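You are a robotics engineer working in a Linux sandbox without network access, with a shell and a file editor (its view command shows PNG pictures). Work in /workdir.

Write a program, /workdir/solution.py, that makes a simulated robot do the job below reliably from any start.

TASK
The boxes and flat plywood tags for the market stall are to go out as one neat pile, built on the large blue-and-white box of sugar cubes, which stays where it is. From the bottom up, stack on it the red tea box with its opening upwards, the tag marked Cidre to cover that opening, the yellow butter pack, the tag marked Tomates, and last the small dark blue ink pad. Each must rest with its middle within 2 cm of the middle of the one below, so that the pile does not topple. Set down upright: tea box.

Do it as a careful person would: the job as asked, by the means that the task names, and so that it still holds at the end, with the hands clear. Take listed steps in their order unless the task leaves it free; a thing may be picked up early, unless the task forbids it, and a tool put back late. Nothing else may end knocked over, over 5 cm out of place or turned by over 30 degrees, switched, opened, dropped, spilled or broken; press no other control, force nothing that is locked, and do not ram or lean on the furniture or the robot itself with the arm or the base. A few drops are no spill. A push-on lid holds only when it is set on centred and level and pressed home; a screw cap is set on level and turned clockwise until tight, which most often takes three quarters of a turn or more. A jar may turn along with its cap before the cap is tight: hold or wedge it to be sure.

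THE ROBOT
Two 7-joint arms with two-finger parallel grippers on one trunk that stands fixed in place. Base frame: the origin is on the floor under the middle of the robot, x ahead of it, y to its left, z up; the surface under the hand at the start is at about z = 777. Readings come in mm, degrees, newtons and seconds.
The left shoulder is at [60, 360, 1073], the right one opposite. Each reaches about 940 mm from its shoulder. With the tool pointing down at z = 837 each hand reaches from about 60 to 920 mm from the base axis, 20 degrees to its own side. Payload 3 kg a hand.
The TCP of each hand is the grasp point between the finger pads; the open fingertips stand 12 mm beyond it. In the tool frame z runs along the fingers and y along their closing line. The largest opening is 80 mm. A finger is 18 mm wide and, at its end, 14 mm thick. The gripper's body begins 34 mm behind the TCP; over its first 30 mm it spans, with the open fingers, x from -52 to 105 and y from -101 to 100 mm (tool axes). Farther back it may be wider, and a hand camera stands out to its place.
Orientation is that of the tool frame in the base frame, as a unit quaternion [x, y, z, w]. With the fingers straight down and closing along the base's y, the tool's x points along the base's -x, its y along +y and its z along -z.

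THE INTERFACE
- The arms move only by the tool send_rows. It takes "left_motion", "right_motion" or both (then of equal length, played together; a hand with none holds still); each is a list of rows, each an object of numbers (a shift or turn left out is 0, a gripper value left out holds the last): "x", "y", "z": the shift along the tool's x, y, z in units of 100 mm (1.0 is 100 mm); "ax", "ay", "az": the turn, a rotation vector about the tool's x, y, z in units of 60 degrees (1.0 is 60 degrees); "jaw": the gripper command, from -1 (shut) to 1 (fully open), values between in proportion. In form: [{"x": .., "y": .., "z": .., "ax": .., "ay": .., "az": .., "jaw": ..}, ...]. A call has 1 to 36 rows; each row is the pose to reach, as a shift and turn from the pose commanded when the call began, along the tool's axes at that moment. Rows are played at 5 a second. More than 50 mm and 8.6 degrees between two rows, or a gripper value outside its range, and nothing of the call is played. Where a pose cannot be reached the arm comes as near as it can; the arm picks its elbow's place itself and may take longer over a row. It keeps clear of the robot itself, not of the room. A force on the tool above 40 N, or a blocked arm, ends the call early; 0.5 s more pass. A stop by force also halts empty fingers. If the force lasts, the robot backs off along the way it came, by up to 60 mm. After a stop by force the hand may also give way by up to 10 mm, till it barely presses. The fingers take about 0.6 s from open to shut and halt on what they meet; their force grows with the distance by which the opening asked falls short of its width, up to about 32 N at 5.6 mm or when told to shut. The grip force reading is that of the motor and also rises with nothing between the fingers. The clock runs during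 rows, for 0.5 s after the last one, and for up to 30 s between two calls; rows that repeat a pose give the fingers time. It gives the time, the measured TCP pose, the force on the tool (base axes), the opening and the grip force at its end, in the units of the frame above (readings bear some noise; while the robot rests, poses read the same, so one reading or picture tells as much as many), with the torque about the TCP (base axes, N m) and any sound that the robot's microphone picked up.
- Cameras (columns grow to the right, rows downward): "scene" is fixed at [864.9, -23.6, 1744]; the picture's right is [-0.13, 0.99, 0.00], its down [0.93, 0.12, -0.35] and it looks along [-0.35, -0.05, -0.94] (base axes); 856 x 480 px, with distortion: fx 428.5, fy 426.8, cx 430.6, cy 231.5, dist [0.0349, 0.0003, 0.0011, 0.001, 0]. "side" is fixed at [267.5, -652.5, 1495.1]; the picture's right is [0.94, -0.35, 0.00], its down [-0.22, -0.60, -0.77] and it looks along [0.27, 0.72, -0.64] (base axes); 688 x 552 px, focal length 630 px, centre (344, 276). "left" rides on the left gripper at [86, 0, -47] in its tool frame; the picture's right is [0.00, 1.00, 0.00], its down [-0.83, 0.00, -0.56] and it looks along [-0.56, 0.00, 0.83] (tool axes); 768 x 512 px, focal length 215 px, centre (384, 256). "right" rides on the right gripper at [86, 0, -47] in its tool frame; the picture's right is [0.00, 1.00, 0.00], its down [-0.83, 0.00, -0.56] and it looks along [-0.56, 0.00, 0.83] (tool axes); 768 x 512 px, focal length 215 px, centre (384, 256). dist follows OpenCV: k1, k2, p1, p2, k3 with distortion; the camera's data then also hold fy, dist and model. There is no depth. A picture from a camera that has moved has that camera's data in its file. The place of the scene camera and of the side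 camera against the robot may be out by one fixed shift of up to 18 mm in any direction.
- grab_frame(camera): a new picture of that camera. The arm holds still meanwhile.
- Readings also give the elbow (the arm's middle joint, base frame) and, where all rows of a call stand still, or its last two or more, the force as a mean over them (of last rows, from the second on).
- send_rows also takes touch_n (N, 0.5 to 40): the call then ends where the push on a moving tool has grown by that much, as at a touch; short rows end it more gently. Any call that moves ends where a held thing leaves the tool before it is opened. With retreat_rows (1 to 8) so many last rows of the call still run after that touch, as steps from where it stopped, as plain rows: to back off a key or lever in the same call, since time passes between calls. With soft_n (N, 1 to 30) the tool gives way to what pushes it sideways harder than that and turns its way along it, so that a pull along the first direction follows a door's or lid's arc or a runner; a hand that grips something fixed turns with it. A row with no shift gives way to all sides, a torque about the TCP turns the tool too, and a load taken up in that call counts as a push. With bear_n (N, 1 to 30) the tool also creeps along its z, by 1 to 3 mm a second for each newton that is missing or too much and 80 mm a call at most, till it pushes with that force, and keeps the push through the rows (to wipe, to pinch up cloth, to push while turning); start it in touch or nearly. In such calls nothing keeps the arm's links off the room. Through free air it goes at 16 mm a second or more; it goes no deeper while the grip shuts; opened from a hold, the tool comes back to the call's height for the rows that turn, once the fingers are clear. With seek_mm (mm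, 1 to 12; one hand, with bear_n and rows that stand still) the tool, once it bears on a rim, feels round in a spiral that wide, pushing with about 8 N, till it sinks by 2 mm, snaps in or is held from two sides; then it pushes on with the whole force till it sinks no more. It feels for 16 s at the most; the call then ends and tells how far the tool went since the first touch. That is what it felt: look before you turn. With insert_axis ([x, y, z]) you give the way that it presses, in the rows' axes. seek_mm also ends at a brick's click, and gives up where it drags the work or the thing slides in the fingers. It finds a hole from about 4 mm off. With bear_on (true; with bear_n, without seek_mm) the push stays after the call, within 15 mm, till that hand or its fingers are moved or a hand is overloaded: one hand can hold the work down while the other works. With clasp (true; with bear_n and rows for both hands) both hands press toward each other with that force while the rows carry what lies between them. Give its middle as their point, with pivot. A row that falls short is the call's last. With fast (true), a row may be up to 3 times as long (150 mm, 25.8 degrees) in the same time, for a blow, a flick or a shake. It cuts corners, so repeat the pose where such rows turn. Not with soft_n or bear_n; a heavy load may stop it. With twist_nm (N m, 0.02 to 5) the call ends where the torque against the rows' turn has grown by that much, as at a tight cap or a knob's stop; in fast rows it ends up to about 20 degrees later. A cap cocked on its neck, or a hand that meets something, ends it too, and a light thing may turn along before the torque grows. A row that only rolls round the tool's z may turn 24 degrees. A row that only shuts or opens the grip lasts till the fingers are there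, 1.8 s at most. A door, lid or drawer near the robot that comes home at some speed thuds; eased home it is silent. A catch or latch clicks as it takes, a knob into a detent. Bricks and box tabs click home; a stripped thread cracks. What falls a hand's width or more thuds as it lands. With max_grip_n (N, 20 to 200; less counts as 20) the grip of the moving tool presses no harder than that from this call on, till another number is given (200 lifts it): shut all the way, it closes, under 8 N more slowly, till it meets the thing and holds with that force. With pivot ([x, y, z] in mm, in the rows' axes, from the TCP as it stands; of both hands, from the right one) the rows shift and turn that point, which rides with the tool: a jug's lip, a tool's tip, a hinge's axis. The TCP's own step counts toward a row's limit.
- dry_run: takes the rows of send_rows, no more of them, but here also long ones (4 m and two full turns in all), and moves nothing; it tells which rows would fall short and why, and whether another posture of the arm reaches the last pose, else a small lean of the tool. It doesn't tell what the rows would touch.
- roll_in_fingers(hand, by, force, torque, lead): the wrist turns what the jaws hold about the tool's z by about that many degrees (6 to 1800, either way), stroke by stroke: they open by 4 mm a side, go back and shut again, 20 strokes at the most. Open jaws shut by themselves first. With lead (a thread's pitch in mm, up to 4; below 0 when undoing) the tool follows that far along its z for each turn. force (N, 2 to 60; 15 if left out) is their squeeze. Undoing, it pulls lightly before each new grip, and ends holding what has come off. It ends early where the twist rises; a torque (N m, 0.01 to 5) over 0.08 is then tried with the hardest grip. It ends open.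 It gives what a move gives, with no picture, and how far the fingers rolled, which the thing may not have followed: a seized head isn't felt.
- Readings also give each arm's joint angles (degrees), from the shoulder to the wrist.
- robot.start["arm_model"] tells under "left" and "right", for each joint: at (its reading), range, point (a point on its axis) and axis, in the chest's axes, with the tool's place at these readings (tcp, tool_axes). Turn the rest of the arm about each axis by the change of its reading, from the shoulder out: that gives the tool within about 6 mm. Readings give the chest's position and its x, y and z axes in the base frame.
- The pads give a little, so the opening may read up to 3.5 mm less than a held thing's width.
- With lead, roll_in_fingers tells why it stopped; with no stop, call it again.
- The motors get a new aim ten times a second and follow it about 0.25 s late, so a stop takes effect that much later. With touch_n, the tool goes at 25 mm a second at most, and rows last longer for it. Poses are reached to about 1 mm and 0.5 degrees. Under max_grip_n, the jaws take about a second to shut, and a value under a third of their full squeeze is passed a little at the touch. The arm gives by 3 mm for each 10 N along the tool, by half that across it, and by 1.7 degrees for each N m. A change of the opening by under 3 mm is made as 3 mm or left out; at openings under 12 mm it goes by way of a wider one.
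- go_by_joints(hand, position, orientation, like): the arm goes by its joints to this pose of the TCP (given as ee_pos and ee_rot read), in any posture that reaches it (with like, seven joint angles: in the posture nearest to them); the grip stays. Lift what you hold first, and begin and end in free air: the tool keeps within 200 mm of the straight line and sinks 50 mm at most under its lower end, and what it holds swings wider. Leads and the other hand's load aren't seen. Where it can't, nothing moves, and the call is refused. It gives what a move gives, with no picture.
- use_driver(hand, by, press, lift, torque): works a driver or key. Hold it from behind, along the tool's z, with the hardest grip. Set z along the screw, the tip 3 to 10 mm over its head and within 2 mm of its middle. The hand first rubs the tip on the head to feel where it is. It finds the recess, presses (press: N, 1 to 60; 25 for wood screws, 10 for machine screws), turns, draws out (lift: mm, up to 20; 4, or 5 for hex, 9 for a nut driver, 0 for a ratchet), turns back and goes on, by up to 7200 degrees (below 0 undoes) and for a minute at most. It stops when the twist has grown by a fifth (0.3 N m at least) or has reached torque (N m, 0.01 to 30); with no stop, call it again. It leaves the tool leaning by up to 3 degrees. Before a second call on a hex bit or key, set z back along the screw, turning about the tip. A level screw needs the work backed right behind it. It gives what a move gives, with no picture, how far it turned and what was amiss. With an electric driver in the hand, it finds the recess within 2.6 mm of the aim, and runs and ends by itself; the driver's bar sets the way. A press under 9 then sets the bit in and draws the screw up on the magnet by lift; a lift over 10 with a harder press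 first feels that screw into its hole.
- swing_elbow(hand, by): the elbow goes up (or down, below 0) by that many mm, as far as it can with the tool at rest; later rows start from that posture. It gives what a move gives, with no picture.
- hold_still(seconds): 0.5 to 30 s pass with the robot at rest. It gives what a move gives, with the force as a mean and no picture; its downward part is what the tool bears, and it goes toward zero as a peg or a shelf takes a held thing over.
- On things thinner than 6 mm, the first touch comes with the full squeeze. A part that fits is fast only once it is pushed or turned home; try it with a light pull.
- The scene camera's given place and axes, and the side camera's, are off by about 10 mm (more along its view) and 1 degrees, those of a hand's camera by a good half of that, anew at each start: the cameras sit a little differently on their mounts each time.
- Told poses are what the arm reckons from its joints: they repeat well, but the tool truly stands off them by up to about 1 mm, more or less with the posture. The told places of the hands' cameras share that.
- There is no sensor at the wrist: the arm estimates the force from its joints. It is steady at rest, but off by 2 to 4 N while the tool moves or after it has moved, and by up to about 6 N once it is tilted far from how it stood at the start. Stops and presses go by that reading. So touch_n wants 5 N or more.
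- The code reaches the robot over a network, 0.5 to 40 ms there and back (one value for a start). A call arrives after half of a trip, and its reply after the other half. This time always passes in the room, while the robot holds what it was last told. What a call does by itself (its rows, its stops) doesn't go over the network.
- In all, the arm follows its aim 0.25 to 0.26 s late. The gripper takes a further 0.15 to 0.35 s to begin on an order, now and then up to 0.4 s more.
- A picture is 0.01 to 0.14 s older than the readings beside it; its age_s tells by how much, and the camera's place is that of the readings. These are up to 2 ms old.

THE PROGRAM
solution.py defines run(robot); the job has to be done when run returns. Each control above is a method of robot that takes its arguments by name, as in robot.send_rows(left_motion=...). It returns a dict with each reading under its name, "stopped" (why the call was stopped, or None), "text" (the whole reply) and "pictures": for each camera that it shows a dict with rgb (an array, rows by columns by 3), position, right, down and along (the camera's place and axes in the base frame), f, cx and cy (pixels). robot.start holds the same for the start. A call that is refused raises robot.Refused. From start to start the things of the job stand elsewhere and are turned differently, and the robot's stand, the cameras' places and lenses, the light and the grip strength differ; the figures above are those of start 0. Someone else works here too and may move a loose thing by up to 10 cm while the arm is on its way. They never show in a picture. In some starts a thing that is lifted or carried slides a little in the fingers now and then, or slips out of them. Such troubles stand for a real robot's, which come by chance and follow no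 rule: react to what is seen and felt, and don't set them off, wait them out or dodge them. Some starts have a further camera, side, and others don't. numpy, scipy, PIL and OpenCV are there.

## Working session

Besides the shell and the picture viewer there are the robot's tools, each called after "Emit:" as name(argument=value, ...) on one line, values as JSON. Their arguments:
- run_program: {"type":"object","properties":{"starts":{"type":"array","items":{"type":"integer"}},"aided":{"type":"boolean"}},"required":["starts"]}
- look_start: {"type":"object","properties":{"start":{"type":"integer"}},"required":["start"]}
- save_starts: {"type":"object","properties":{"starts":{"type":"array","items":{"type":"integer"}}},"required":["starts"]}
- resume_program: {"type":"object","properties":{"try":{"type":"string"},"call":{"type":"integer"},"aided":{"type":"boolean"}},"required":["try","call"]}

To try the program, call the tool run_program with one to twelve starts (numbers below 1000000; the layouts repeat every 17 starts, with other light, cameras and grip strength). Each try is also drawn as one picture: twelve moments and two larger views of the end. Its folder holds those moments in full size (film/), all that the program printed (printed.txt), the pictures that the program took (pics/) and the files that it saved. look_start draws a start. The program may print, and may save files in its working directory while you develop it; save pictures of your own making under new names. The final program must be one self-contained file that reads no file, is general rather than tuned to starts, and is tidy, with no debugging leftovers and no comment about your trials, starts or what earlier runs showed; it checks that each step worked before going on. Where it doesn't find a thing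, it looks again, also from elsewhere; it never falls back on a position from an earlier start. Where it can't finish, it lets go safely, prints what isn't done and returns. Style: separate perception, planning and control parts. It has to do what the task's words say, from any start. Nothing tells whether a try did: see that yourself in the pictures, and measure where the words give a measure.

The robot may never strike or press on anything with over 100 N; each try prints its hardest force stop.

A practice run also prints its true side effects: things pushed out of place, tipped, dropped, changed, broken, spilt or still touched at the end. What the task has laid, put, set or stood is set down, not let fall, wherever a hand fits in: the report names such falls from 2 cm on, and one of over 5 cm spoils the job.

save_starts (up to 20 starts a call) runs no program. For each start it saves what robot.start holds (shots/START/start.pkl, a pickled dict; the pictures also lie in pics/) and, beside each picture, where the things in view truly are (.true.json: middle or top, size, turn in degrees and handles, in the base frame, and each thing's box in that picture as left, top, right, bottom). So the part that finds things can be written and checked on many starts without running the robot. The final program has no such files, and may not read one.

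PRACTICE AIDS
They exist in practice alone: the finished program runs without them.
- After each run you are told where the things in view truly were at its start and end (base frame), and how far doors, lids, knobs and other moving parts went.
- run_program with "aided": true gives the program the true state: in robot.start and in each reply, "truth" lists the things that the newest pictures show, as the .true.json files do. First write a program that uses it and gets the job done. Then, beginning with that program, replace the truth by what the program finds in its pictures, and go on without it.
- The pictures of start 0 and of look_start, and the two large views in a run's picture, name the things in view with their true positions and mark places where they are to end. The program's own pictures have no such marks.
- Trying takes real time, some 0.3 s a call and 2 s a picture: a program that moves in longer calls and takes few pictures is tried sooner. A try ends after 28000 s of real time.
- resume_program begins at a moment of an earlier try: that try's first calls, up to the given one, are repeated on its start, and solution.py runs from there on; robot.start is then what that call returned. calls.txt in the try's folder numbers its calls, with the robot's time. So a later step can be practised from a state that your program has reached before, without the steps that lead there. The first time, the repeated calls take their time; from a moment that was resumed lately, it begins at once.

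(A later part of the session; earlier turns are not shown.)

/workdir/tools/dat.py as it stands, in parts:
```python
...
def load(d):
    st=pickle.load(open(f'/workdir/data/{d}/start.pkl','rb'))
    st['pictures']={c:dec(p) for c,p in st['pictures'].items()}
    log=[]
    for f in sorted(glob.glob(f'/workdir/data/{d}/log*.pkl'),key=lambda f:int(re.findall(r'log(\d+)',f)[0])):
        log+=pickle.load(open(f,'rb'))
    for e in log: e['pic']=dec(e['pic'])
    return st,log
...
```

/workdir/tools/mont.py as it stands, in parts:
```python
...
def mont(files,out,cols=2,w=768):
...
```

```bash
cd /workdir && grep -n "" runs/013_start60/printed.txt | sed -n '130,260p' | cut -c1-220
```

```text
130:  CONFIRM tag Tomates sup 0.99 ov 0.74 merit 1.50 gap 0.7 0.2 at [455. 468. 787.] yaw 176 tilt 0 err [-1.2  0.2 -0.3] 0.1 ttilt 0
131:   #140 t=174.6 l n=2 [453.8, 468.4, 799.8] F=[0.4, 0.1, -0.5] w=69.0 g=19.6  
132:   #141 t=175.5 l n=2 [453.6, 468.0, 827.8] F=[1.0, 1.0, 0.3] w=69.0 g=19.1  
133:  TRACK #142 tag Tomates held sup 0.91 ov 0.69 merit 1.40 gap 0.3 0.3 at [454. 468. 815.] yaw 176 tilt 0 err [-0.7  0.  -0.3] -0.2 ttilt 0
134:   #143 t=178.6 l n=12 [657.0, 320.0, 996.7] F=[0.0, 0.5, -0.1] w=66.4 g=1.2 stopped in row 12 (left hand): the held thing left the tool; the comma 
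135:Setback with the tag Tomates: stopped in row 12 (left hand): the held thing left the tool; the commanded pose is now the measured one
136:   #145 t=181.4 l n=2 [656.8, 320.0, 996.9] F=[-0.2, -0.1, -1.1] w=79.6 g=0.0  
137:   #146 t=182.8 l n=4 [656.5, 320.1, 1061.7] F=[0.3, 0.6, -1.3] w=79.6 g=0.0  
138:   #148 t=184.5 l n=6 [626.5, 322.1, 1076.4] F=[1.1, 0.3, 0.4] w=79.6 g=0.1  
139:   #151 t=186.9 l n=9 [660.4, 379.7, 1016.0] F=[0.5, 0.0, 1.6] w=79.6 g=0.1  
140:   #154 t=189.2 l n=9 [706.1, 316.7, 1018.9] F=[1.0, 1.5, 0.6] w=79.6 g=0.1  
141:   #157 t=191.6 l n=9 [652.2, 260.3, 1017.0] F=[1.6, 0.1, 0.4] w=79.6 g=0.1  
142:   #160 t=194.1 l n=9 [656.3, 320.2, 1018.9] F=[-0.4, -1.0, 0.0] w=79.6 g=0.1  
143:  TRACK #161 butter pack 5 sup 0.46 ov 0.19 merit 0.59 gap 0.7 0.3 at [657. 321. 940.] yaw -136 tilt 0 err [ 0.1  0.9 -0.9] 0.6 ttilt 0
144:  TRACK #161 tag Tomates 5 sup 0.38 ov 0.43 merit 0.68 gap 1.8 0.3 at [657. 318. 917.] yaw 43 tilt 0 err [-0.5 -0.3 -2.5] -0.9 ttilt 0
145:  TRACK #161 tea box 5 sup 0.37 ov 0.43 merit 0.67 gap 0.9 1.0 at [659. 319. 879.] yaw -136 tilt 0 err [-0.3 -0.1 -0.3] -0.1 ttilt 0
146:  TRACK #161 sugar box 5 sup 0.42 ov 0.24 merit 0.58 gap 0.5 0.1 at [659. 319. 812.] yaw 44 tilt 0 err [ 1.3  0.2 -0.8] -0.3 ttilt 0
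147:  FIND #161 sugar box 5 views sup 0.42 ov 0.23 merit 0.58 at [659. 319. 812.] yaw 44 tilt 0 err [ 1.3  0.3 -0.8] -0.2 ttilt 0 [167. 108.  53.] 1.0s
148:  FIND #161 tea box 5 views sup 0.39 ov 0.33 merit 0.62 at [672. 306. 824.] yaw 43 tilt 0 err [  0.2 -18.3 -54.5] -1.2 ttilt 0 BIGERR [138.  65.  78.] 0.8s
149:  FIND #161 butter pack 5 views sup 0.20 ov 0.21 merit 0.35 at [695. 278. 805.] yaw 133 tilt 0 err [  -0.5  -56.6 -136.2] -90.0 ttilt 0 BIGERR [98. 60. 38.] 4.1s
150:  FIND #161 tag Tomates 5 views sup 0.39 ov 0.62 merit 0.82 at [510. 651. 805.] yaw 2 tilt 33 err [ 124.5  341.3 -114.6] -42.1 ttilt 0 BIGERR [97. 69.  3.] 1.7s
151:  FIND #161 tag Tomates 5 views sup 0.40 ov 0.63 merit 0.84 at [512. 651. 805.] yaw -0 tilt 33 err [ 125.9  339.9 -114.3] -44.3 ttilt 0 BIGERR [97. 69.  3.] 1.6s
152:   #162 t=207.2 l n=11 [362.8, 535.5, 1133.7] F=[0.5, 1.0, -0.1] w=79.6 g=0.0  
153:   #164 t=210.7 r n=15 [535.7, 180.5, 1074.9] F=[-1.0, -3.4, 0.4] w=80.0 g=0.0  
154:   #167 t=213.1 r n=9 [510.5, 242.4, 1014.6] F=[-0.9, -4.2, -0.3] w=80.0 g=0.1  
155:   #170 t=215.6 r n=9 [507.9, 149.6, 986.1] F=[0.6, -1.1, 0.2] w=80.0 g=0.1  
156:   #173 t=218.0 r n=9 [600.3, 164.3, 1016.7] F=[-0.9, -3.2, 0.9] w=80.0 g=0.1  
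157:   #176 t=220.3 r n=9 [555.8, 203.1, 975.7] F=[-0.7, -2.1, 2.1] w=80.0 g=0.0  
158:  FIND #177 sugar box 10 views sup 0.43 ov 0.26 merit 0.61 at [658. 319. 812.] yaw 44 tilt 0 err [ 1.1  0.8 -0.8] -0.1 ttilt 0 [167. 108.  53.] 2.1s
159:  FIND #177 tea box 10 views sup 0.16 ov 0.31 merit 0.38 at [957. -92. 824.] yaw 80 tilt 0 err [ -71.1 -502.8  -54.5] 36.1 ttilt 0 BIGERR [138.  65.  78.] 1.4s
160:  FIND #177 butter pack 10 views sup 0.06 ov 0.18 merit 0.19 at [691. 349. 835.] yaw 28 tilt 0 err [  44.4   -2.2 -106.3] -14.6 ttilt 0 BIGERR [60. 38. 98.] 5.9s
161:  FIND #177 tag Tomates 10 views sup 0.48 ov 0.58 merit 0.88 at [393. 528. 787.] yaw 86 tilt 0 err [ -44.9  333.4 -132.3] 41.6 ttilt 0 BIGERR [97. 69.  3.] 2.5s
162:  FIND #177 tag Tomates 10 views sup 0.38 ov 0.53 merit 0.76 at [451. 530. 787.] yaw 68 tilt 0 err [  -1.1  294.7 -132.3] 23.6 ttilt 0 BIGERR [97. 69.  3.] 2.6s
163:  LETTER None [393. 528. 787.]
164:   #178 t=239.7 r n=17 [411.2, -359.4, 1133.4] F=[-0.6, -1.6, 0.0] w=80.0 g=0.0  
165:   #180 t=241.8 l n=4 [464.5, 472.6, 1076.0] F=[0.9, 0.7, -0.3] w=79.6 g=0.1  
166:   #183 t=244.9 l n=9 [477.8, 537.8, 1015.4] F=[0.3, -0.3, 0.8] w=79.6 g=0.0  
167:   #186 t=247.2 l n=9 [541.9, 492.2, 985.9] F=[1.9, 1.5, -0.1] w=79.6 g=0.0  
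168:   #189 t=249.6 l n=9 [509.6, 422.3, 1015.9] F=[1.2, 0.6, 0.4] w=79.6 g=0.0  
169:   #192 t=252.0 l n=9 [493.0, 480.3, 975.5] F=[0.2, 0.5, 0.5] w=79.6 g=0.1  
170:  TRACK #193 tag Tomates 5 sup 0.43 ov 0.55 merit 0.81 gap 3.0 0.6 at [392. 525. 787.] yaw 86 tilt 0 err [ -47.4  331.8 -132.3] 42.2 ttilt 0 BIGERR
171:  FIND #193 sugar box 5 views sup 0.21 ov 0.35 merit 0.45 at [635. 342. 812.] yaw 46 tilt 0 err [ 0.2 32.7 -0.8] 2.0 ttilt 0 BIGERR [167. 108.  53.] 0.8s
172:  FIND #193 tea box 5 views sup 0.24 ov 0.56 merit 0.63 at [672. 299. 854.] yaw 178 tilt 14 err [ -4.4 -23.4 -24.7] -45.7 ttilt 0 BIGERR [138.  65.  78.] 1.1s
173:  FIND #193 butter pack 5 views sup 0.26 ov 0.38 merit 0.52 at [810. 211. 805.] yaw 44 tilt 0 err [  37.2 -184.1 -136.2] 0.6 ttilt 0 BIGERR [98. 60. 38.] 3.7s
174:  FIND #193 tag Tomates 5 views sup 0.44 ov 0.56 merit 0.83 at [392. 525. 787.] yaw 86 tilt 0 err [ -47.6  331.7 -132.3] 42.0 ttilt 0 BIGERR [97. 69.  3.] 1.3s
175:  FIND #193 tag Tomates 5 views sup 0.44 ov 0.56 merit 0.83 at [393. 525. 787.] yaw 86 tilt 0 err [ -47.3  331.6 -132.3] 42.0 ttilt 0 BIGERR [97. 69.  3.] 1.3s
176:   #194 t=262.9 l n=8 [306.9, 608.1, 1132.8] F=[1.5, 0.1, 0.2] w=79.6 g=0.0  
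177:   #196 t=267.4 r n=16 [498.8, 211.9, 1075.5] F=[-0.6, -0.9, 0.3] w=80.0 g=0.1  
178:   #199 t=269.9 r n=9 [468.6, 271.4, 1015.6] F=[-0.3, -2.2, 0.3] w=80.0 g=0.2  
179:   #202 t=273.0 r n=9 [473.0, 178.3, 985.6] F=[-0.3, 0.0, -0.7] w=80.0 g=0.0  
180:   #205 t=275.5 r n=9 [563.8, 198.7, 1015.6] F=[-0.7, -1.2, 0.9] w=80.0 g=0.1  
181:   #208 t=277.8 r n=9 [516.6, 235.8, 975.7] F=[0.5, -1.6, -0.5] w=80.0 g=0.1  
182:  FIND #209 sugar box 10 views sup 0.51 ov 0.34 merit 0.75 at [659. 319. 812.] yaw 44 tilt 0 err [ 1.   0.  -0.8] 0.0 ttilt 0 [167. 108.  53.] 1.7s
183:  FIND #209 tea box 10 views sup 0.21 ov 0.32 merit 0.43 at [709. 281. 824.] yaw 46 tilt 0 err [  9.  -62.1 -54.5] 1.7 ttilt 0 BIGERR [138.  65.  78.] 2.5s
184:  FIND #209 butter pack 10 views sup 0.13 ov 0.23 merit 0.29 at [900. 292. 815.] yaw 113 tilt 0 err [ 159.2 -186.1 -125.5] 70.1 ttilt 0 BIGERR [98. 38. 60.] 7.7s
185:  FIND #209 tag Tomates 10 views sup 0.40 ov 0.54 merit 0.78 at [392. 525. 787.] yaw 86 tilt 0 err [ -47.4  331.8 -132.3] 42.2 ttilt 0 BIGERR [97. 69.  3.] 2.8s
186:  FIND #209 tag Tomates 10 views sup 0.40 ov 0.54 merit 0.78 at [393. 525. 787.] yaw 86 tilt 0 err [ -47.2  331.7 -132.3] 42.0 ttilt 0 BIGERR [97. 69.  3.] 2.8s
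187:   #210 t=300.0 r n=17 [410.8, -359.0, 1133.0] F=[-0.3, -0.4, 0.5] w=80.0 g=0.1  
188:   #212 t=301.4 l n=4 [421.7, 573.6, 1075.7] F=[-0.4, -0.1, -0.5] w=79.6 g=0.1  
189:   #215 t=303.7 l n=9 [417.5, 641.0, 1015.7] F=[0.9, -0.4, 0.2] w=79.6 g=0.1  
190:   #218 t=306.1 l n=9 [491.2, 614.3, 985.4] F=[1.2, 2.3, -0.8] w=79.6 g=0.0  
191:   #221 t=308.4 l n=9 [478.2, 536.7, 1016.0] F=[0.2, 1.7, 0.1] w=79.6 g=0.0  
192:   #224 t=310.8 l n=9 [447.8, 589.0, 975.5] F=[1.1, -0.8, 0.7] w=79.6 g=0.1  
193:  FIND #225 sugar box 5 views sup 0.20 ov 0.49 merit 0.54 at [606. 375. 841.] yaw 41 tilt 37 err [ 2.9 77.1 27.8] -2.9 ttilt 0 BIGERR [167. 108.  53.] 0.7s
194:  FIND #225 tea box 5 views sup 0.46 ov 0.54 merit 0.84 at [750. 240. 824.] yaw 42 tilt 0 err [  11.  -120.1  -54.5] -2.3 ttilt 0 BIGERR [138.  65.  78.] 0.7s
195:  FIND #225 butter pack 5 views sup 0.54 ov 0.84 merit 1.13 at [875. -35. 835.] yaw 41 tilt 0 err [ -82.9 -408.2 -106.3] -1.7 ttilt 0 BIGERR [60. 38. 98.] 2.0s
196:  FIND #225 tag Tomates 5 views sup 0.51 ov 0.51 merit 0.87 at [1016.  133.  808.] yaw 135 tilt 18 err [ 128.9 -383.7 -111.2] -88.8 ttilt 0 BIGERR [97. 69.  3.] 1.3s
197:  FIND #225 tag Tomates 5 views sup 0.49 ov 0.54 merit 0.87 at [970. 170. 824.] yaw 142 tilt 17 err [ 121.7 -325.1  -95.9] -82.0 ttilt 0 BIGERR [97. 69.  3.] 1.3s
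198:  LETTER None [1016.  133.  808.]
199:  LETTER None [970. 170. 824.]
200:   #226 t=318.6 l n=6 [307.6, 608.7, 1132.8] F=[2.1, 0.0, -1.4] w=79.6 g=0.0  
201:   #228 t=322.5 r n=16 [483.1, 224.8, 1075.7] F=[-0.5, -1.4, 0.7] w=80.0 g=0.1  
202:   #231 t=325.8 r n=9 [450.9, 282.0, 1015.9] F=[0.7, -2.9, 0.9] w=80.0 g=0.0  
203:   #234 t=328.1 r n=9 [456.3, 188.5, 985.8] F=[-0.4, -2.1, 1.1] w=80.0 g=0.1  
204:   #237 t=330.5 r n=9 [549.1, 212.1, 1016.1] F=[-1.0, -3.6, 0.7] w=80.0 g=0.0  
205:   #240 t=333.0 r n=9 [499.9, 247.3, 975.7] F=[0.2, -1.3, -0.2] w=80.0 g=0.0  
206:  FIND #241 sugar box 10 views sup 0.47 ov 0.37 merit 0.73 at [658. 317. 812.] yaw 43 tilt 0 err [-0.8 -0.4 -0.8] -0.9 ttilt 0 [167. 108.  53.] 1.6s
207:  FIND #241 tea box 10 views sup 0.19 ov 0.39 merit 0.46 at [727. 259. 824.] yaw 28 tilt 0 err [  7.3 -89.9 -54.5] -15.7 ttilt 0 BIGERR [138.  65.  78.] 2.4s
208:   #242 t=338.2 l n=3 [363.6, 535.2, 1133.1] F=[1.0, 2.1, -0.2] w=79.6 g=0.0  
209:   #244 t=339.7 r n=5 [559.6, 158.1, 1075.3] F=[-0.6, -2.3, -0.6] w=80.0 g=0.1  
210:   #247 t=342.1 r n=9 [537.3, 221.5, 1015.7] F=[0.1, -2.0, -0.6] w=80.0 g=0.1  
211:   #250 t=344.4 r n=9 [530.8, 128.0, 985.5] F=[0.6, 1.2, -0.2] w=80.0 g=0.0  
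212:   #253 t=346.8 r n=9 [623.6, 138.9, 1015.8] F=[-0.3, -3.7, 0.0] w=80.0 g=0.1  
213:   #256 t=349.3 r n=9 [580.2, 180.1, 975.3] F=[0.1, -2.2, -0.1] w=80.0 g=0.1  
214:  TRACK #257 ink pad 5 sup 0.96 ov 0.91 merit 1.60 gap 2.3 0.2 at [445. 215. 792.] yaw -4 tilt 0 err [-0.7  1.3 -0.6] 0.2 ttilt 0
215:  FIND #257 sugar box 5 views sup 0.35 ov 0.48 merit 0.68 at [153.  71. 812.] yaw -1 tilt 0 err [-534.8  173.5   -0.8] -44.8 ttilt 0 BIGERR [167. 108.  53.] 0.8s
216:  FIND #257 tea box 5 views sup 0.22 ov 0.31 merit 0.44 at [661. 383. 824.] yaw 30 tilt 0 err [ 45.6  44.4 -54.5] -13.7 ttilt 0 BIGERR [138.  65.  78.] 1.3s
217:   #258 t=355.6 r n=17 [409.3, -360.9, 1131.7] F=[0.5, -0.6, 0.1] w=80.0 g=0.1  
218:   #260 t=358.4 l n=11 [606.7, 245.4, 1075.6] F=[-0.4, 0.6, 0.6] w=79.6 g=0.1  
219:   #263 t=360.7 l n=9 [648.1, 297.8, 1016.5] F=[1.1, 1.1, -0.5] w=79.6 g=0.1  
220:   #266 t=363.1 l n=9 [684.4, 228.2, 986.3] F=[2.0, 1.3, 0.3] w=79.6 g=0.1  
221:   #269 t=365.4 l n=9 [622.5, 180.4, 1015.8] F=[1.3, 0.7, 1.2] w=79.6 g=0.0  
222:   #272 t=367.8 l n=9 [635.9, 239.4, 977.2] F=[0.4, 1.6, 2.4] w=79.8 g=0.7  
223:  TRACK #273 ink pad 10 sup 0.96 ov 0.91 merit 1.60 gap 0.6 0.1 at [446. 215. 792.] yaw -4 tilt 0 err [-0.1  1.3 -0.6] 0.1 ttilt 0
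224:  FIND #273 sugar box 10 views sup 0.34 ov 0.26 merit 0.52 at [658. 319. 814.] yaw 44 tilt 1 err [0.9 0.3 0.5] 0.1 ttilt 0 [167. 108.  53.] 1.5s
225:  FIND #273 tea box 10 views sup 0.19 ov 0.23 merit 0.34 at [672. 325. 824.] yaw 119 tilt 0 err [ 13.7  -4.6 -54.5] 75.4 ttilt 0 BIGERR [138.  65.  78.] 3.2s
226:   #275 t=375.1 l n=8 [642.3, 513.0, 1073.2] F=[0.0, 0.7, 0.4] w=79.6 g=0.1  
227:   #278 t=377.5 l n=9 [657.2, 576.6, 1016.3] F=[1.0, 0.5, -0.4] w=79.6 g=0.0  
228:   #281 t=380.0 l n=9 [716.2, 530.4, 986.2] F=[2.3, 3.0, -0.4] w=79.6 g=0.1  
229:   #284 t=382.5 l n=9 [688.0, 460.9, 1015.9] F=[1.4, 0.7, -0.3] w=79.6 g=0.0  
230:   #287 t=384.8 l n=9 [672.6, 518.8, 976.2] F=[0.4, -0.1, 0.5] w=79.6 g=0.0  
231:  FIND #288 sugar box 5 views sup 0.49 ov 0.34 merit 0.73 at [658. 319. 812.] yaw 44 tilt 0 err [ 1.   0.7 -0.8] -0.5 ttilt 0 [167. 108.  53.] 0.5s
232:  FIND #288 tea box 5 views sup 0.37 ov 0.54 merit 0.75 at [896. -89. 824.] yaw 26 tilt 0 err [-112.8 -458.4  -54.5] -18.4 ttilt 0 BIGERR [138.  65.  78.] 1.5s
233:   #289 t=390.6 l n=12 [308.1, 606.7, 1131.4] F=[1.4, 0.9, -0.7] w=79.6 g=0.0  
234:   #291 t=394.3 r n=16 [471.5, 231.5, 1074.5] F=[1.3, -2.5, 1.9] w=80.0 g=0.0  
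235:   #294 t=396.7 r n=9 [439.0, 289.9, 1014.4] F=[1.2, -3.0, 2.7] w=80.0 g=0.0  
236:   #297 t=399.2 r n=9 [447.1, 197.1, 984.8] F=[0.2, -2.0, -0.3] w=80.0 g=0.1  
237:   #300 t=401.5 r n=9 [538.4, 222.0, 1014.8] F=[0.7, -4.2, 0.4] w=80.0 g=0.1  
238:   #303 t=404.0 r n=9 [488.2, 256.1, 974.0] F=[-0.1, -2.0, 1.0] w=80.0 g=0.0  
239:  FIND #304 sugar box 10 views sup 0.51 ov 0.29 merit 0.71 at [657. 319. 812.] yaw 44 tilt 0 err [ 0.6  1.5 -0.8] 0.0 ttilt 0 [167. 108.  53.] 1.8s
240:  FIND #304 tea box 10 views sup 0.19 ov 0.26 merit 0.38 at [728. 325. 824.] yaw 44 tilt 0 err [ 53.6 -44.1 -54.5] 0.2 ttilt 0 BIGERR [138.  65.  78.] 2.2s
241:NO PLAN
242:   #306 t=409.1 r n=3 [472.3, 229.1, 1076.3] F=[1.7, -2.7, 0.7] w=80.0 g=0.0  
243:   #309 t=411.5 r n=9 [440.1, 289.2, 1015.7] F=[0.6, -2.3, -1.3] w=80.0 g=0.0  
244:   #312 t=413.8 r n=9 [448.5, 195.5, 986.4] F=[-1.0, 0.5, 0.1] w=80.0 g=0.0  
245:   #315 t=416.2 r n=9 [539.2, 220.2, 1015.9] F=[1.0, -0.9, -0.3] w=80.0 g=0.1  
246:   #318 t=418.5 r n=9 [489.6, 254.4, 976.6] F=[0.7, -3.0, 0.1] w=80.0 g=0.0  
247:  TRACK #319 ink pad 5 sup 0.99 ov 0.92 merit 1.63 gap 1.4 0.1 at [445. 215. 792.] yaw -4 tilt 0 err [-1.3  0.9 -0.6] 0.1 ttilt 0
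248:  FIND #319 sugar box 5 views sup 0.47 ov 0.29 merit 0.67 at [657. 319. 812.] yaw 44 tilt 0 err [-0.4  1.6 -0.8] 0.1 ttilt 0 [167. 108.  53.] 1.3s
249:  FIND #319 tea box 5 views sup 0.19 ov 0.30 merit 0.40 at [472. 569. 838.] yaw 153 tilt 44 err [ 38.5 309.8 -41.3] -71.2 ttilt 0 BIGERR [138.  65.  78.] 1.5s
250:   #320 t=425.8 r n=18 [410.7, -360.7, 1132.9] F=[0.5, -0.9, 1.4] w=80.0 g=0.1  
251:   #322 t=428.6 l n=8 [482.8, 396.7, 1075.7] F=[1.7, 0.2, -0.8] w=79.6 g=0.1  
252:   #325 t=431.1 l n=9 [510.1, 456.9, 1016.0] F=[0.3, 0.0, 0.1] w=79.6 g=0.1  
253:   #328 t=434.2 l n=9 [564.2, 400.5, 985.4] F=[1.5, 1.2, 0.7] w=79.6 g=0.1  
254:   #331 t=436.6 l n=9 [519.1, 336.9, 1015.8] F=[1.1, 0.5, -0.8] w=79.6 g=0.1  
255:   #334 t=438.9 l n=9 [514.3, 396.7, 975.8] F=[-0.2, 0.6, 0.4] w=79.6 g=0.0  
256:  TRACK #335 ink pad 10 sup 0.99 ov 0.91 merit 1.63 gap 0.5 0.1 at [445. 215. 792.] yaw -4 tilt 0 err [-0.8  1.1 -0.6] -0.0 ttilt 0
257:  FIND #335 sugar box 10 views sup 0.51 ov 0.34 merit 0.74 at [658. 319. 812.] yaw 44 tilt 0 err [ 1.1  0.6 -0.8] -0.0 ttilt 0 [167. 108.  53.] 1.8s
258:  FIND #335 tea box 10 views sup 0.21 ov 0.33 merit 0.44 at [725. 307. 824.] yaw 60 tilt 0 err [ 39.7 -54.5 -54.5] 15.6 ttilt 0 BIGERR [138.  65.  78.] 1.8s
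259:   #337 t=444.5 l n=5 [629.4, 318.2, 1075.5] F=[1.3, 0.0, 0.2] w=79.6 g=0.1  
260:   #340 t=447.8 l n=9 [663.5, 378.7, 1015.2] F=[1.4, 0.5, 0.6] w=79.6 g=0.1  
```

```bash
cd /workdir && cat tools/caltest.py tools/dat.py tools/keep.sh | head -80; du -sh data runs; df -h . | tail -1
```

```text
import sys,time; sys.path.insert(0,'/workdir/tools')
from dat import *; from mont import mont
exec(open('src/00_head.py').read()+open('src/10_see.py').read()+open('src/15_find.py').read())
np.set_printoptions(suppress=True,linewidth=160)
def mkview(e,cams):
    r=e['read']; c=e['cam']
    return View(e['pic'],cams[c],make_pose(r[c+'_ee_pos'],Rotation.from_quat(r[c+'_ee_rot'])),r[c+'_grip_width'])
def tbox(t):
    c=np.array(t['centre']); c[2]=np.mean(t['foot_top_z']); return Box(level_pose(c,t['yaw']),np.array(t['size']))
def draw(im,v,b,col,k=1):
    P=v.project(b.corners)
    for i in range(8):
        for j in(1,2,4):
            if not i&j and abs(P).max()<3000: cv2.line(im,tuple(np.int32(((P[i]+.5)*k-.5)*16)),tuple(np.int32(((P[i|j]+.5)*k-.5)*16)),col,1,cv2.LINE_AA,4)
if __name__=='__main__':
  ims=[]
  for d in sys.argv[1:]:
    st,log=load(d); cams={s:Camera(np.eye(4),np.ones(3)) for s in SIDES}
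    S=[e for e in log if 'survey' in e['note']]
    views=[mkview(e,cams) for e in S]
    T=[t for t in st['truth'] if 'size' in t and any(k in t['name'] for k in('tag','box','butter','ink'))]
    mid=np.mean([t['centre'] for t in T],0); z=T[0]['foot_top_z'][0]
    t0=time.time(); P=calibrate(views,mid,777.); print(d,time.time()-t0,len(P),'z hist',np.histogram(P[:,2]-z,np.arange(-5.5,7))[0])
    im=views[0].rgb[...,::-1].copy(); im[views[0].unmasked()==0]//=2
    for p in views[0].project(P[abs(P[:,2]-z)<2.5]): cv2.circle(im,tuple(np.int32(p)),2,(0,255,0),-1)
    ims.append(im)
    e=[e for e in log if e['note']=='tag Tomates:hover'][0]; v=mkview(e,cams); im=v.rgb[...,::-1].copy(); im[v.unmasked()==0]//=2
    for t in e['truth']:
        if 'size' in t: draw(im,v,tbox(t),(0,255,0))
    ims.append(im)
  mont(ims,'viz/m.png',2,768)
import os
def prep(d):
    st,log=load(d); cams={s:Camera(np.eye(4),np.ones(3)) for s in SIDES}
    log=[e for e in log if e['cam'] in SIDES]
    for e in log: e['v']=mkview(e,cams)
    f=f'/workdir/data/{d}/cal.pkl'
    T=[t for e in log[:10] for t in e['truth'] if 'size' in t and any(k in t['name'] for k in('tag','box','butter','ink'))]
    if not os.path.exists(f):
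        P=calibrate([e['v'] for e in log if 'survey' in e['note']],np.mean([t['centre'] for t in T],0),777.)
        pickle.dump(({s:c.mount for s,c in cams.items()},P),open(f,'wb'))
    M,P=pickle.load(open(f,'rb'))
    for s in SIDES: cams[s].mount=M[s]
    return st,log,cams,P
def crop(v,b,extra=(),w=450,h=300,img=None):
    P=v.project(b.corners); c=(P.min(0)+P.max(0))/2; k=min(w/(np.ptp(P[:,0])*1.3),h/(np.ptp(P[:,1])*1.3))
    A=np.array([[k,0,w/2-k*c[0]],[0,k,h/2-k*c[1]]])
    im=cv2.warpAffine(v.rgb[...,::-1].copy() if img is None else img,A,(w,h),flags=cv2.INTER_CUBIC)
    for bb,col in [(b,(0,255,0)),*extra]:
        Q=v.project(bb.corners)@A[:,:2].T+A[:,2]
        for i in range(8):
            for j in(1,2,4):
                if not i&j and abs(Q).max()<3000: cv2.line(im,tuple(np.int32(Q[i]*16)),tuple(np.int32(Q[i|j]*16)),col,1,cv2.LINE_AA,4)
    return im
import pickle,glob,cv2,numpy as np,re
def dec(p):
    p=dict(p); p['rgb']=cv2.imdecode(p['rgb'],1); return p
def load(d):
    st=pickle.load(open(f'/workdir/data/{d}/start.pkl','rb'))
    st['pictures']={c:dec(p) for c,p in st['pictures'].items()}
    log=[]
    for f in sorted(glob.glob(f'/workdir/data/{d}/log*.pkl'),key=lambda f:int(re.findall(r'log(\d+)',f)[0])):
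        log+=pickle.load(open(f,'rb'))
    for e in log: e['pic']=dec(e['pic'])
    return st,log
def lab(e):
    im=e['pic']['rgb'][...,::-1].copy(); cv2.putText(im,f"{e['n']} {e['cam']} {e['note']}",(5,18),0,.6,(0,255,255),1); return im
#!/bin/bash
for d in /workdir/runs/*_start*; do n=$(basename $d); if [ -f $d/log0.pkl ] && [ ! -d /workdir/data/$n ]; then mkdir /workdir/data/$n; mv $d/*.pkl /workdir/data/$n/; fi; done
1.4G	data
1.7G	runs
/dev/vda        252G  4.7G   77G   6% /
```

```bash
cd /workdir && cat > /tmp/a.py <<'E'
exec(open('/workdir/tools/env.py').read())
st,log=load('013_start60')
E=[e for e in log if 140<=e['n']<=166]
mont([lab(e) for e in E][:6],'viz/m.png',2,768)
for e in E:
    print(e['n'],[(t['name'],t['centre'],t.get('tilt')) for t in e['truth'] if 'tag' in t['name']])
E
python3 /tmp/a.py
```

```text
142 [('plywood crate tag', [657.0, 319.0, 919.0], 0), ('plywood crate tag', [455.0, 468.0, 816.0], 0)]
149 [('plywood crate tag', [657.0, 319.0, 919.0], 0), ('plywood crate tag', [658.0, 321.0, 962.0], 0)]
152 [('plywood crate tag', [657.0, 319.0, 919.0], 0), ('plywood crate tag', [658.0, 321.0, 962.0], 0)]
155 [('plywood crate tag', [657.0, 319.0, 919.0], 0), ('plywood crate tag', [658.0, 321.0, 962.0], 0)]
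158 [('plywood crate tag', [657.0, 319.0, 919.0], 0), ('plywood crate tag', [658.0, 321.0, 962.0], 0)]
161 [('plywood crate tag', [657.0, 319.0, 919.0], 0), ('plywood crate tag', [658.0, 321.0, 962.0], 0)]
165 [('plywood crate tag', [657.0, 319.0, 919.0], 0), ('plywood crate tag', [658.0, 321.0, 962.0], 0)]
```

View /workdir/viz/m.png

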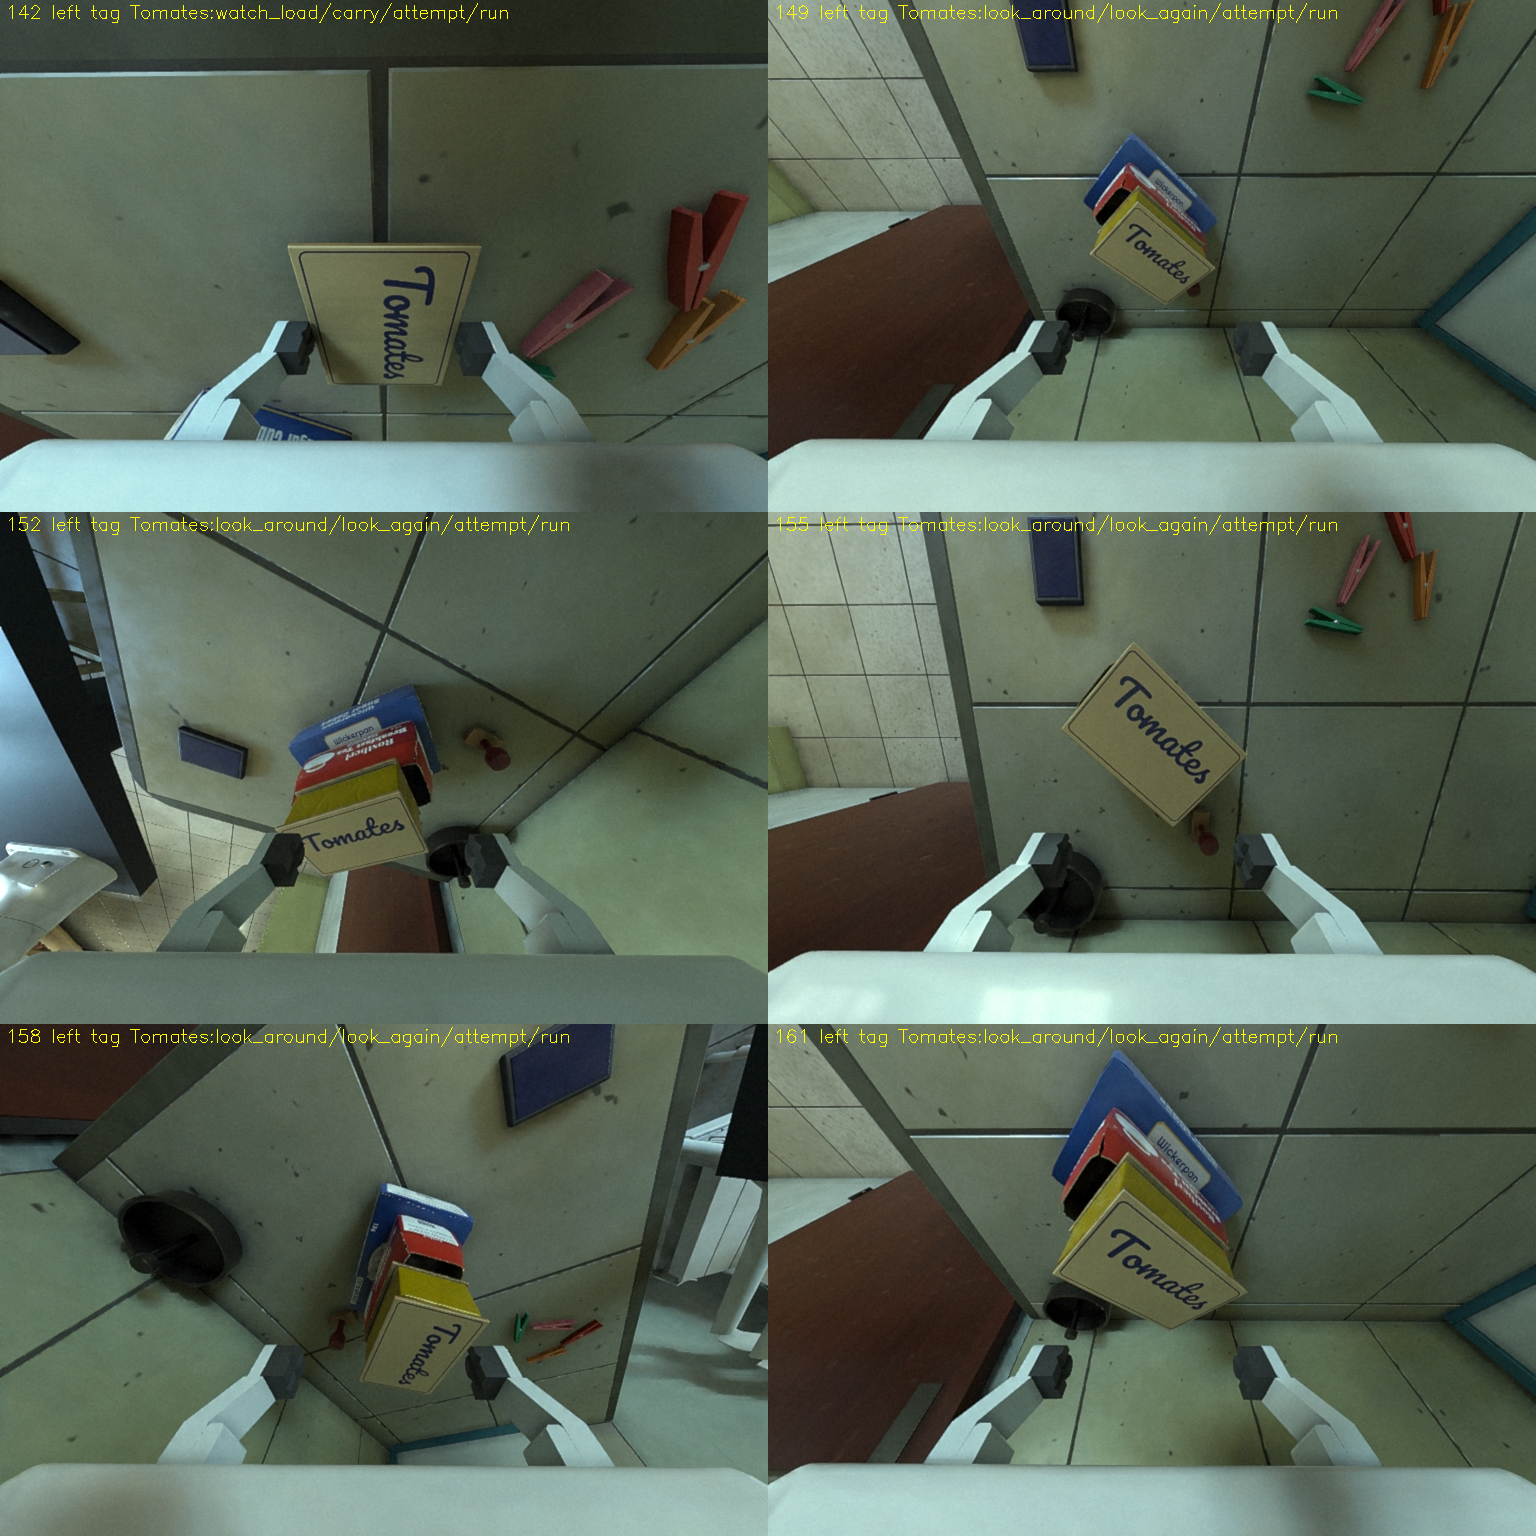

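```bash
cd /workdir && grep -h "FIND" runs/009*/printed.txt runs/01[0-3]*/printed.txt | grep -v BIGERR | grep -v "no truth" | awk '{for(i=1;i<=NF;i++) if($i=="merit") print $3, $(i+1)}' | sort -k2 -n | awk '{printf "%s:%s ", $1,$2}' | cut -c1-1500; echo; echo FALSE; grep "FIND" runs/009*/printed.txt runs/01[0-3]*/printed.txt | grep "BIGERR\|no truth" | awk '{for(i=1;i<=NF;i++) if($i=="merit" && $(i+1)>0.85) print}' | cut -c1-190; echo TRACK; grep "TRACK" runs/009*/printed.txt runs/01[0-3]*/printed.txt | grep -v "held\|start60" | awk '{for(i=1;i<=NF;i++) if($i=="merit" && $(i+1)<1.1) print}' | cut -c6-170
```

```text
sugar:0.52 sugar:0.58 sugar:0.60 sugar:0.60 sugar:0.61 sugar:0.61 sugar:0.64 sugar:0.67 sugar:0.71 sugar:0.73 sugar:0.73 sugar:0.74 sugar:0.75 tea:0.82 sugar:0.89 sugar:0.92 tea:1.03 sugar:1.06 sugar:1.16 sugar:1.16 sugar:1.18 sugar:1.18 tea:1.18 sugar:1.20 sugar:1.20 sugar:1.20 sugar:1.20 sugar:1.20 sugar:1.20 sugar:1.21 sugar:1.21 sugar:1.21 sugar:1.21 tag:1.22 sugar:1.23 sugar:1.23 tag:1.23 tag:1.23 sugar:1.24 sugar:1.25 sugar:1.25 tag:1.25 tag:1.27 tea:1.27 tag:1.28 tea:1.28 tea:1.28 sugar:1.29 tag:1.29 sugar:1.30 tea:1.30 sugar:1.31 sugar:1.31 tag:1.31 tag:1.31 tea:1.31 tea:1.31 sugar:1.33 tea:1.33 tea:1.33 butter:1.34 ink:1.34 sugar:1.34 tag:1.34 tag:1.34 tag:1.34 tea:1.34 tea:1.35 tea:1.35 sugar:1.36 tag:1.36 tag:1.37 tea:1.37 tea:1.37 tea:1.37 butter:1.38 tag:1.38 tea:1.38 tea:1.38 butter:1.39 tag:1.39 tea:1.39 tea:1.39 tea:1.39 butter:1.40 butter:1.40 butter:1.40 tag:1.40 tag:1.40 tea:1.40 butter:1.41 butter:1.41 butter:1.41 tag:1.41 tag:1.41 tea:1.41 tea:1.41 butter:1.42 tag:1.42 tag:1.42 tag:1.42 tea:1.42 tea:1.42 tea:1.42 tag:1.43 tag:1.43 tag:1.43 tag:1.43 tea:1.43 butter:1.44 butter:1.44 tag:1.44 tag:1.44 tag:1.44 tag:1.44 tag:1.44 tea:1.44 butter:1.45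 butter:1.45 tag:1.45 tag:1.45 tag:1.45 tag:1.45 tag:1.45 tag:1.45 butter:1.46 butter:1.46 butter:1.46 butter:1.46 butter:1.46 ink:1.46 ink:1.46 tag:1.46 tag:1.46 tag:1.46 tag:1.46 tag:1.46 butter:1.47 butter:1.47 butter:1.47 ink:1.47 ink:1.47 ink:1.47 tag:1.47 butter:1.48 butter:1.48 butter:1.48 ink:1.48 ink:1.48 

FALSE
runs/009_start21/printed.txt:  FIND #152 tea box 10 views sup 0.79 ov 0.62 merit 1.22 at [ 632. 1036.  823.] yaw 6 tilt 0 err [ 3.1  9.6 -2.1] 1.4 ttilt 0 BIGERR [138.  66.  75.] 1.9s
runs/013_start60/printed.txt:  FIND #177 tag Tomates 10 views sup 0.48 ov 0.58 merit 0.88 at [393. 528. 787.] yaw 86 tilt 0 err [ -44.9  333.4 -132.3] 41.6 ttilt 0 BIGERR [97. 69.  3.] 2.5s
runs/013_start60/printed.txt:  FIND #225 butter pack 5 views sup 0.54 ov 0.84 merit 1.13 at [875. -35. 835.] yaw 41 tilt 0 err [ -82.9 -408.2 -106.3] -1.7 ttilt 0 BIGERR [60. 38. 98.] 2.0s
runs/013_start60/printed.txt:  FIND #225 tag Tomates 5 views sup 0.51 ov 0.51 merit 0.87 at [1016.  133.  808.] yaw 135 tilt 18 err [ 128.9 -383.7 -111.2] -88.8 ttilt 0 BIGERR [97. 69.  3.] 
runs/013_start60/printed.txt:  FIND #225 tag Tomates 5 views sup 0.49 ov 0.54 merit 0.87 at [970. 170. 824.] yaw 142 tilt 17 err [ 121.7 -325.1  -95.9] -82.0 ttilt 0 BIGERR [97. 69.  3.] 1.3
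runs/013_start60/printed.txt:  FIND #446 tag Cidre 5 views sup 0.87 ov 0.70 merit 1.36 at [738. 450. 795.] yaw 158 tilt 3 err [ 2.9 -4.   7.6] -0.1 ttilt 180 BIGERR [97. 69.  3.] 0.2s
runs/013_start60/printed.txt:  FIND #446 tag Cidre 5 views sup 0.80 ov 0.69 merit 1.29 at [521. 618. 812.] yaw 104 tilt 30 err [-261.    70.3   24.4] -53.7 ttilt 180 BIGERR [97. 69.  3.] 1.4
runs/013_start60/printed.txt:  FIND #465 tag Tomates 5 views sup 0.49 ov 0.57 merit 0.89 at [393. 525. 787.] yaw 86 tilt 0 err [-39.4 332.9 -76.3] 42.1 ttilt 147 BIGERR [97. 69.  3.] 1.4s
runs/013_start63/printed.txt:  FIND #32 tea box 10 views sup 0.86 ov 0.74 merit 1.38 at [575. 830. 825.] yaw 5 tilt 0 err [ 1.8  7.9 -1.5] -0.8 ttilt 0 BIGERR [140.  67.  77.] 0.2s
TRACK
009_start0/printed.txt:  TRACK #71 tag Cidre 1 sup 0.59 ov 0.57 merit 0.99 gap 2.9 0.2 at [700. -87. 907.] yaw 130 tilt 0 err [ 0.2 -1.4 -3.6] -0.1 ttilt 0
009_start21/printed.txt:  TRACK #178 tea box 1 sup 0.54 ov 0.59 merit 0.95 gap 3.5 0.7 at [ 632. 1026.  823.] yaw 4 tilt 0 err [ 1.9 -0.2 -2.1] -1.0 ttilt 0
009_start21/printed.txt:  TRACK #215 tag Cidre 1 sup 0.65 ov 0.48 merit 0.98 gap 0.3 0.1 at [343. 478. 787.] yaw -176 tilt 0 err [-1.3 -0.8 -0.6] -0.8 ttilt 0
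009_start21/printed.txt:  TRACK #252 tag Tomates 1 sup 0.59 ov 0.41 merit 0.88 gap 0.9 0.0 at [378. 651. 787.] yaw 4 tilt 0 err [ 0.5 -0.8 -0.6] -0.5 ttilt 0
009_start24/printed.txt:  TRACK #39 ink pad 1 sup 0.51 ov 0.83 merit 1.09 gap 28.2 0.1 at [ 555. -114.  776.] yaw 140 tilt 0 err [-27.6  -0.2  -0.2] -0.0 ttilt 0 BIG
009_start24/printed.txt:  TRACK #62 ink pad 1 sup 0.68 ov 0.42 merit 0.97 gap 2.5 0.2 at [ 578. -134.  776.] yaw 140 tilt 0 err [ 3.  -0.7 -0.2] -0.2 ttilt 0
009_start24/printed.txt:  TRACK #142 ink pad 1 sup 0.77 ov 0.31 merit 0.98 gap 3.6 0.2 at [ 580. -135.  776.] yaw 140 tilt 0 err [ 4.3 -0.1 -0.2] 0.1 ttilt 0
009_start24/printed.txt:  TRACK #239 tag Cidre 1 sup 0.59 ov 0.60 merit 1.01 gap 1.6 0.1 at [715. -77. 900.] yaw 147 tilt 0 err [ 0.8  1.5 -2.4] -0.1 ttilt 0
009_start46/printed.txt:  TRACK #70 ink pad 1 sup 0.28 ov 0.16 merit 0.40 gap 3.7 0.7 at [244. 297. 795.] yaw 5 tilt 0 err [-70.7   0.9   0.2] -0.1 ttilt 0 BIGERR
009_start46/printed.txt:  TRACK #131 tag Cidre 1 sup 0.68 ov 0.57 merit 1.08 gap 1.6 0.2 at [534. 371. 917.] yaw -6 tilt 0 err [-0.1 -0.9 -4.2] -0.3 ttilt 0
012_start24/printed.txt:  TRACK #199 sugar box 5 sup 0.61 ov 0.54 merit 0.99 gap 3.1 0.0 at [713. -79. 795.] yaw 146 tilt 0 err [-0.9 -0.6 -1.3] 0.0 ttilt 0
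012_start51/printed.txt:  TRACK #60 sugar box 5 sup 0.59 ov 0.59 merit 1.00 gap 3.5 0.3 at [701. -85. 803.] yaw 130 tilt 0 err [-0.5 -0.5 -1.4] -0.2 ttilt 0
012_start51/printed.txt:  TRACK #97 tag Cidre 1 sup 0.67 ov 0.56 merit 1.06 gap 1.1 0.8 at [703. -85. 908.] yaw 129 tilt 0 err [ 0.1 -0.4 -2.1] -1.0 ttilt 0
012_start51/printed.txt:  TRACK #176 sugar box 5 sup 0.59 ov 0.50 merit 0.94 gap 2.5 1.2 at [702. -82. 803.] yaw 129 tilt 0 err [-2.5  1.6 -1.4] -1.4 ttilt 0
012_start51/printed.txt:  TRACK #192 sugar box 10 sup 0.47 ov 0.46 merit 0.79 gap 2.6 0.6 at [704. -85. 803.] yaw 129 tilt 0 err [ 1.2  1.5 -1.4] -0.8 ttilt 0
012_start51/printed.txt:  TRACK #270 tag Tomates 1 sup 0.78 ov 0.39 merit 1.05 gap 1.1 0.5 at [614. -47. 835.] yaw 65 tilt 73 err [ 0.5 -0.9 -0.1] -0.2 ttilt 73
012_start51/printed.txt:  TRACK #295 tag Tomates 1 sup 0.79 ov 0.38 merit 1.05 gap 0.4 0.6 at [614. -46. 836.] yaw 65 tilt 73 err [-0.3 -0.8  0.1] -0.1 ttilt 73
012_start51/printed.txt:  TRACK #370 tag Tomates 1 sup 0.76 ov 0.41 merit 1.04 gap 0.5 0.5 at [615. -46. 836.] yaw 66 tilt 72 err [-0.8 -0.9  0.3] 0.6 ttilt 73
012_start51/printed.txt:  TRACK #419 sugar box 5 sup 0.69 ov 0.51 merit 1.04 gap 3.3 1.0 at [704. -83. 803.] yaw 131 tilt 0 err [ 0.4  2.9 -1.4] 0.8 ttilt 0
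012_start51/printed.txt:  TRACK #444 sugar box 5 sup 0.64 ov 0.52 merit 1.01 gap 3.7 1.4 at [705. -83. 803.] yaw 131 tilt 0 err [ 0.7  3.2 -1.4] 1.2 ttilt 0
012_start51/printed.txt:  TRACK #470 sugar box 5 sup 0.66 ov 0.52 merit 1.02 gap 3.4 1.1 at [705. -84. 803.] yaw 131 tilt 0 err [ 0.6  2.9 -1.4] 0.9 ttilt 0
012_start51/printed.txt:  TRACK #474 tag Tomates 1 sup 0.42 ov 0.49 merit 0.76 gap 3.6 4.7 at [613. -43. 837.] yaw 70 tilt 69 err [-2.8 -3.6  1.1] 5.4 ttilt 73
012_start51/printed.txt:  TRACK #499 tag Tomates 1 sup 0.50 ov 0.32 merit 0.72 gap 0.8 0.5 at [615. -47. 836.] yaw 65 tilt 73 err [ 0.2 -0.4  0.4] 0.3 ttilt 73
012_start51/printed.txt:  TRACK #524 tag Tomates 1 sup 0.47 ov 0.41 merit 0.76 gap 3.2 3.7 at [613. -46. 839.] yaw 70 tilt 69 err [-0.3 -2.3  3.3] 4.9 ttilt 73
012_start51/printed.txt:  TRACK #549 tag Tomates 1 sup 0.56 ov 0.28 merit 0.75 gap 0.9 0.7 at [614. -47. 835.] yaw 66 tilt 73 err [-0.  -0.7 -0.1] 0.7 ttilt 73
012_start51/printed.txt:  TRACK #598 sugar box 5 sup 0.65 ov 0.52 merit 1.01 gap 0.9 1.4 at [705. -83. 803.] yaw 131 tilt 0 err [ 0.5  3.  -1.4] 1.1 ttilt 0
012_start51/printed.txt:  TRACK #602 tag Tomates 1 sup 0.53 ov 0.34 merit 0.77 gap 4.3 2.3 at [611. -47. 834.] yaw 68 tilt 71 err [ 1.6 -3.8 -1.1] 3.1 ttilt 73
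012_start51/printed.txt:  TRACK #627 tag Tomates 1 sup 0.34 ov 0.38 merit 0.61 gap 3.4 4.2 at [613. -45. 839.] yaw 70 tilt 69 err [-0.6 -2.6  3. ] 5.3 ttilt 73
012_start51/printed.txt:  TRACK #676 sugar box 5 sup 0.64 ov 0.52 merit 1.00 gap 1.0 1.5 at [705. -83. 803.] yaw 131 tilt 0 err [ 0.5  3.4 -1.4] 1.3 ttilt 0
012_start51/printed.txt:  TRACK #701 sugar box 5 sup 0.66 ov 0.52 merit 1.02 gap 0.8 1.4 at [705. -83. 803.] yaw 131 tilt 0 err [ 0.6  3.2 -1.4] 1.1 ttilt 0
012_start51/printed.txt:  TRACK #728 sugar box 5 sup 0.64 ov 0.52 merit 1.01 gap 0.6 1.5 at [705. -84. 803.] yaw 131 tilt 0 err [ 0.9  3.1 -1.4] 1.2 ttilt 0
012_start51/printed.txt:  TRACK #744 sugar box 5 sup 0.57 ov 0.51 merit 0.93 gap 1.1 0.3 at [703. -84. 803.] yaw 130 tilt 0 err [ 0.5  1.5 -1.4] 0.0 ttilt 0
012_start51/printed.txt:  TRACK #748 tag Tomates 1 sup 0.65 ov 0.53 merit 1.03 gap 6.9 7.8 at [613. -42. 842.] yaw 76 tilt 67 err [-3.5 -3.8  6.3] 11.0 ttilt 73 BIGE
012_start51/printed.txt:  TRACK #769 tag Tomates 1 sup 0.70 ov 0.56 merit 1.09 gap 7.0 8.5 at [612. -42. 841.] yaw 77 tilt 66 err [-3.  -5.   5.5] 10.5 ttilt 73 BIGE
012_start51/printed.txt:  TRACK #872 sugar box 5 sup 0.71 ov 0.53 merit 1.08 gap 0.5 0.9 at [704. -84. 803.] yaw 131 tilt 0 err [ 0.5  2.6 -1.4] 0.6 ttilt 0
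012_start51/printed.txt:  TRACK #924 sugar box 5 sup 0.65 ov 0.53 merit 1.02 gap 0.8 1.4 at [705. -83. 803.] yaw 131 tilt 0 err [ 0.6  3.2 -1.4] 1.2 ttilt 0
012_start51/printed.txt:  TRACK #976 sugar box 5 sup 0.54 ov 0.56 merit 0.94 gap 1.0 0.5 at [704. -84. 803.] yaw 130 tilt 0 err [ 0.4  1.7 -1.4] 0.2 ttilt 0
012_start51/printed.txt:  TRACK #1009 sugar box 5 sup 0.59 ov 0.53 merit 0.96 gap 0.8 1.2 at [705. -83. 803.] yaw 131 tilt 0 err [ 0.3  3.  -1.4] 1.0 ttilt 0
012_start53/printed.txt:  TRACK #80 tea box 5 sup 0.75 ov 0.40 merit 1.04 gap 3.0 0.0 at [ 681. -146.  860.] yaw 125 tilt 0 err [-0.1  2.7 -2.1] 0.6 ttilt 0
012_start55/printed.txt:  TRACK #207 tag Tomates 1 sup 0.54 ov 0.66 merit 1.00 gap 2.4 0.3 at [574. 595. 959.] yaw -74 tilt 0 err [ 0.4 -0.9 -3.6] -0.4 ttilt 0
013_start66/printed.txt:  TRACK #70 tag Cidre 1 sup 0.62 ov 0.64 merit 1.07 gap 0.5 0.1 at [578. 536. 908.] yaw 94 tilt 0 err [-0.2 -0.1 -3. ] -0.2 ttilt 0
013_start66/printed.txt:  TRACK #106 tag Tomates 1 sup 0.54 ov 0.62 merit 0.97 gap 1.5 0.2 at [578. 534. 949.] yaw 94 tilt 0 err [ 0.3  0.1 -3.3] -0.1 ttilt 0
013_start74/printed.txt:  TRACK #131 tag Cidre 1 sup 0.52 ov 0.62 merit 0.96 gap 1.0 0.3 at [789. -91. 903.] yaw 171 tilt 0 err [ 0.2  0.4 -1.8] 0.3 ttilt 0
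013_start74/printed.txt:  TRACK #149 butter pack 1 sup 0.55 ov 0.61 merit 0.98 gap 1.2 0.0 at [ 640. -230.  792.] yaw 139 tilt 0 err [-1.4  0.8  1.3] 0.7 ttilt 0
```

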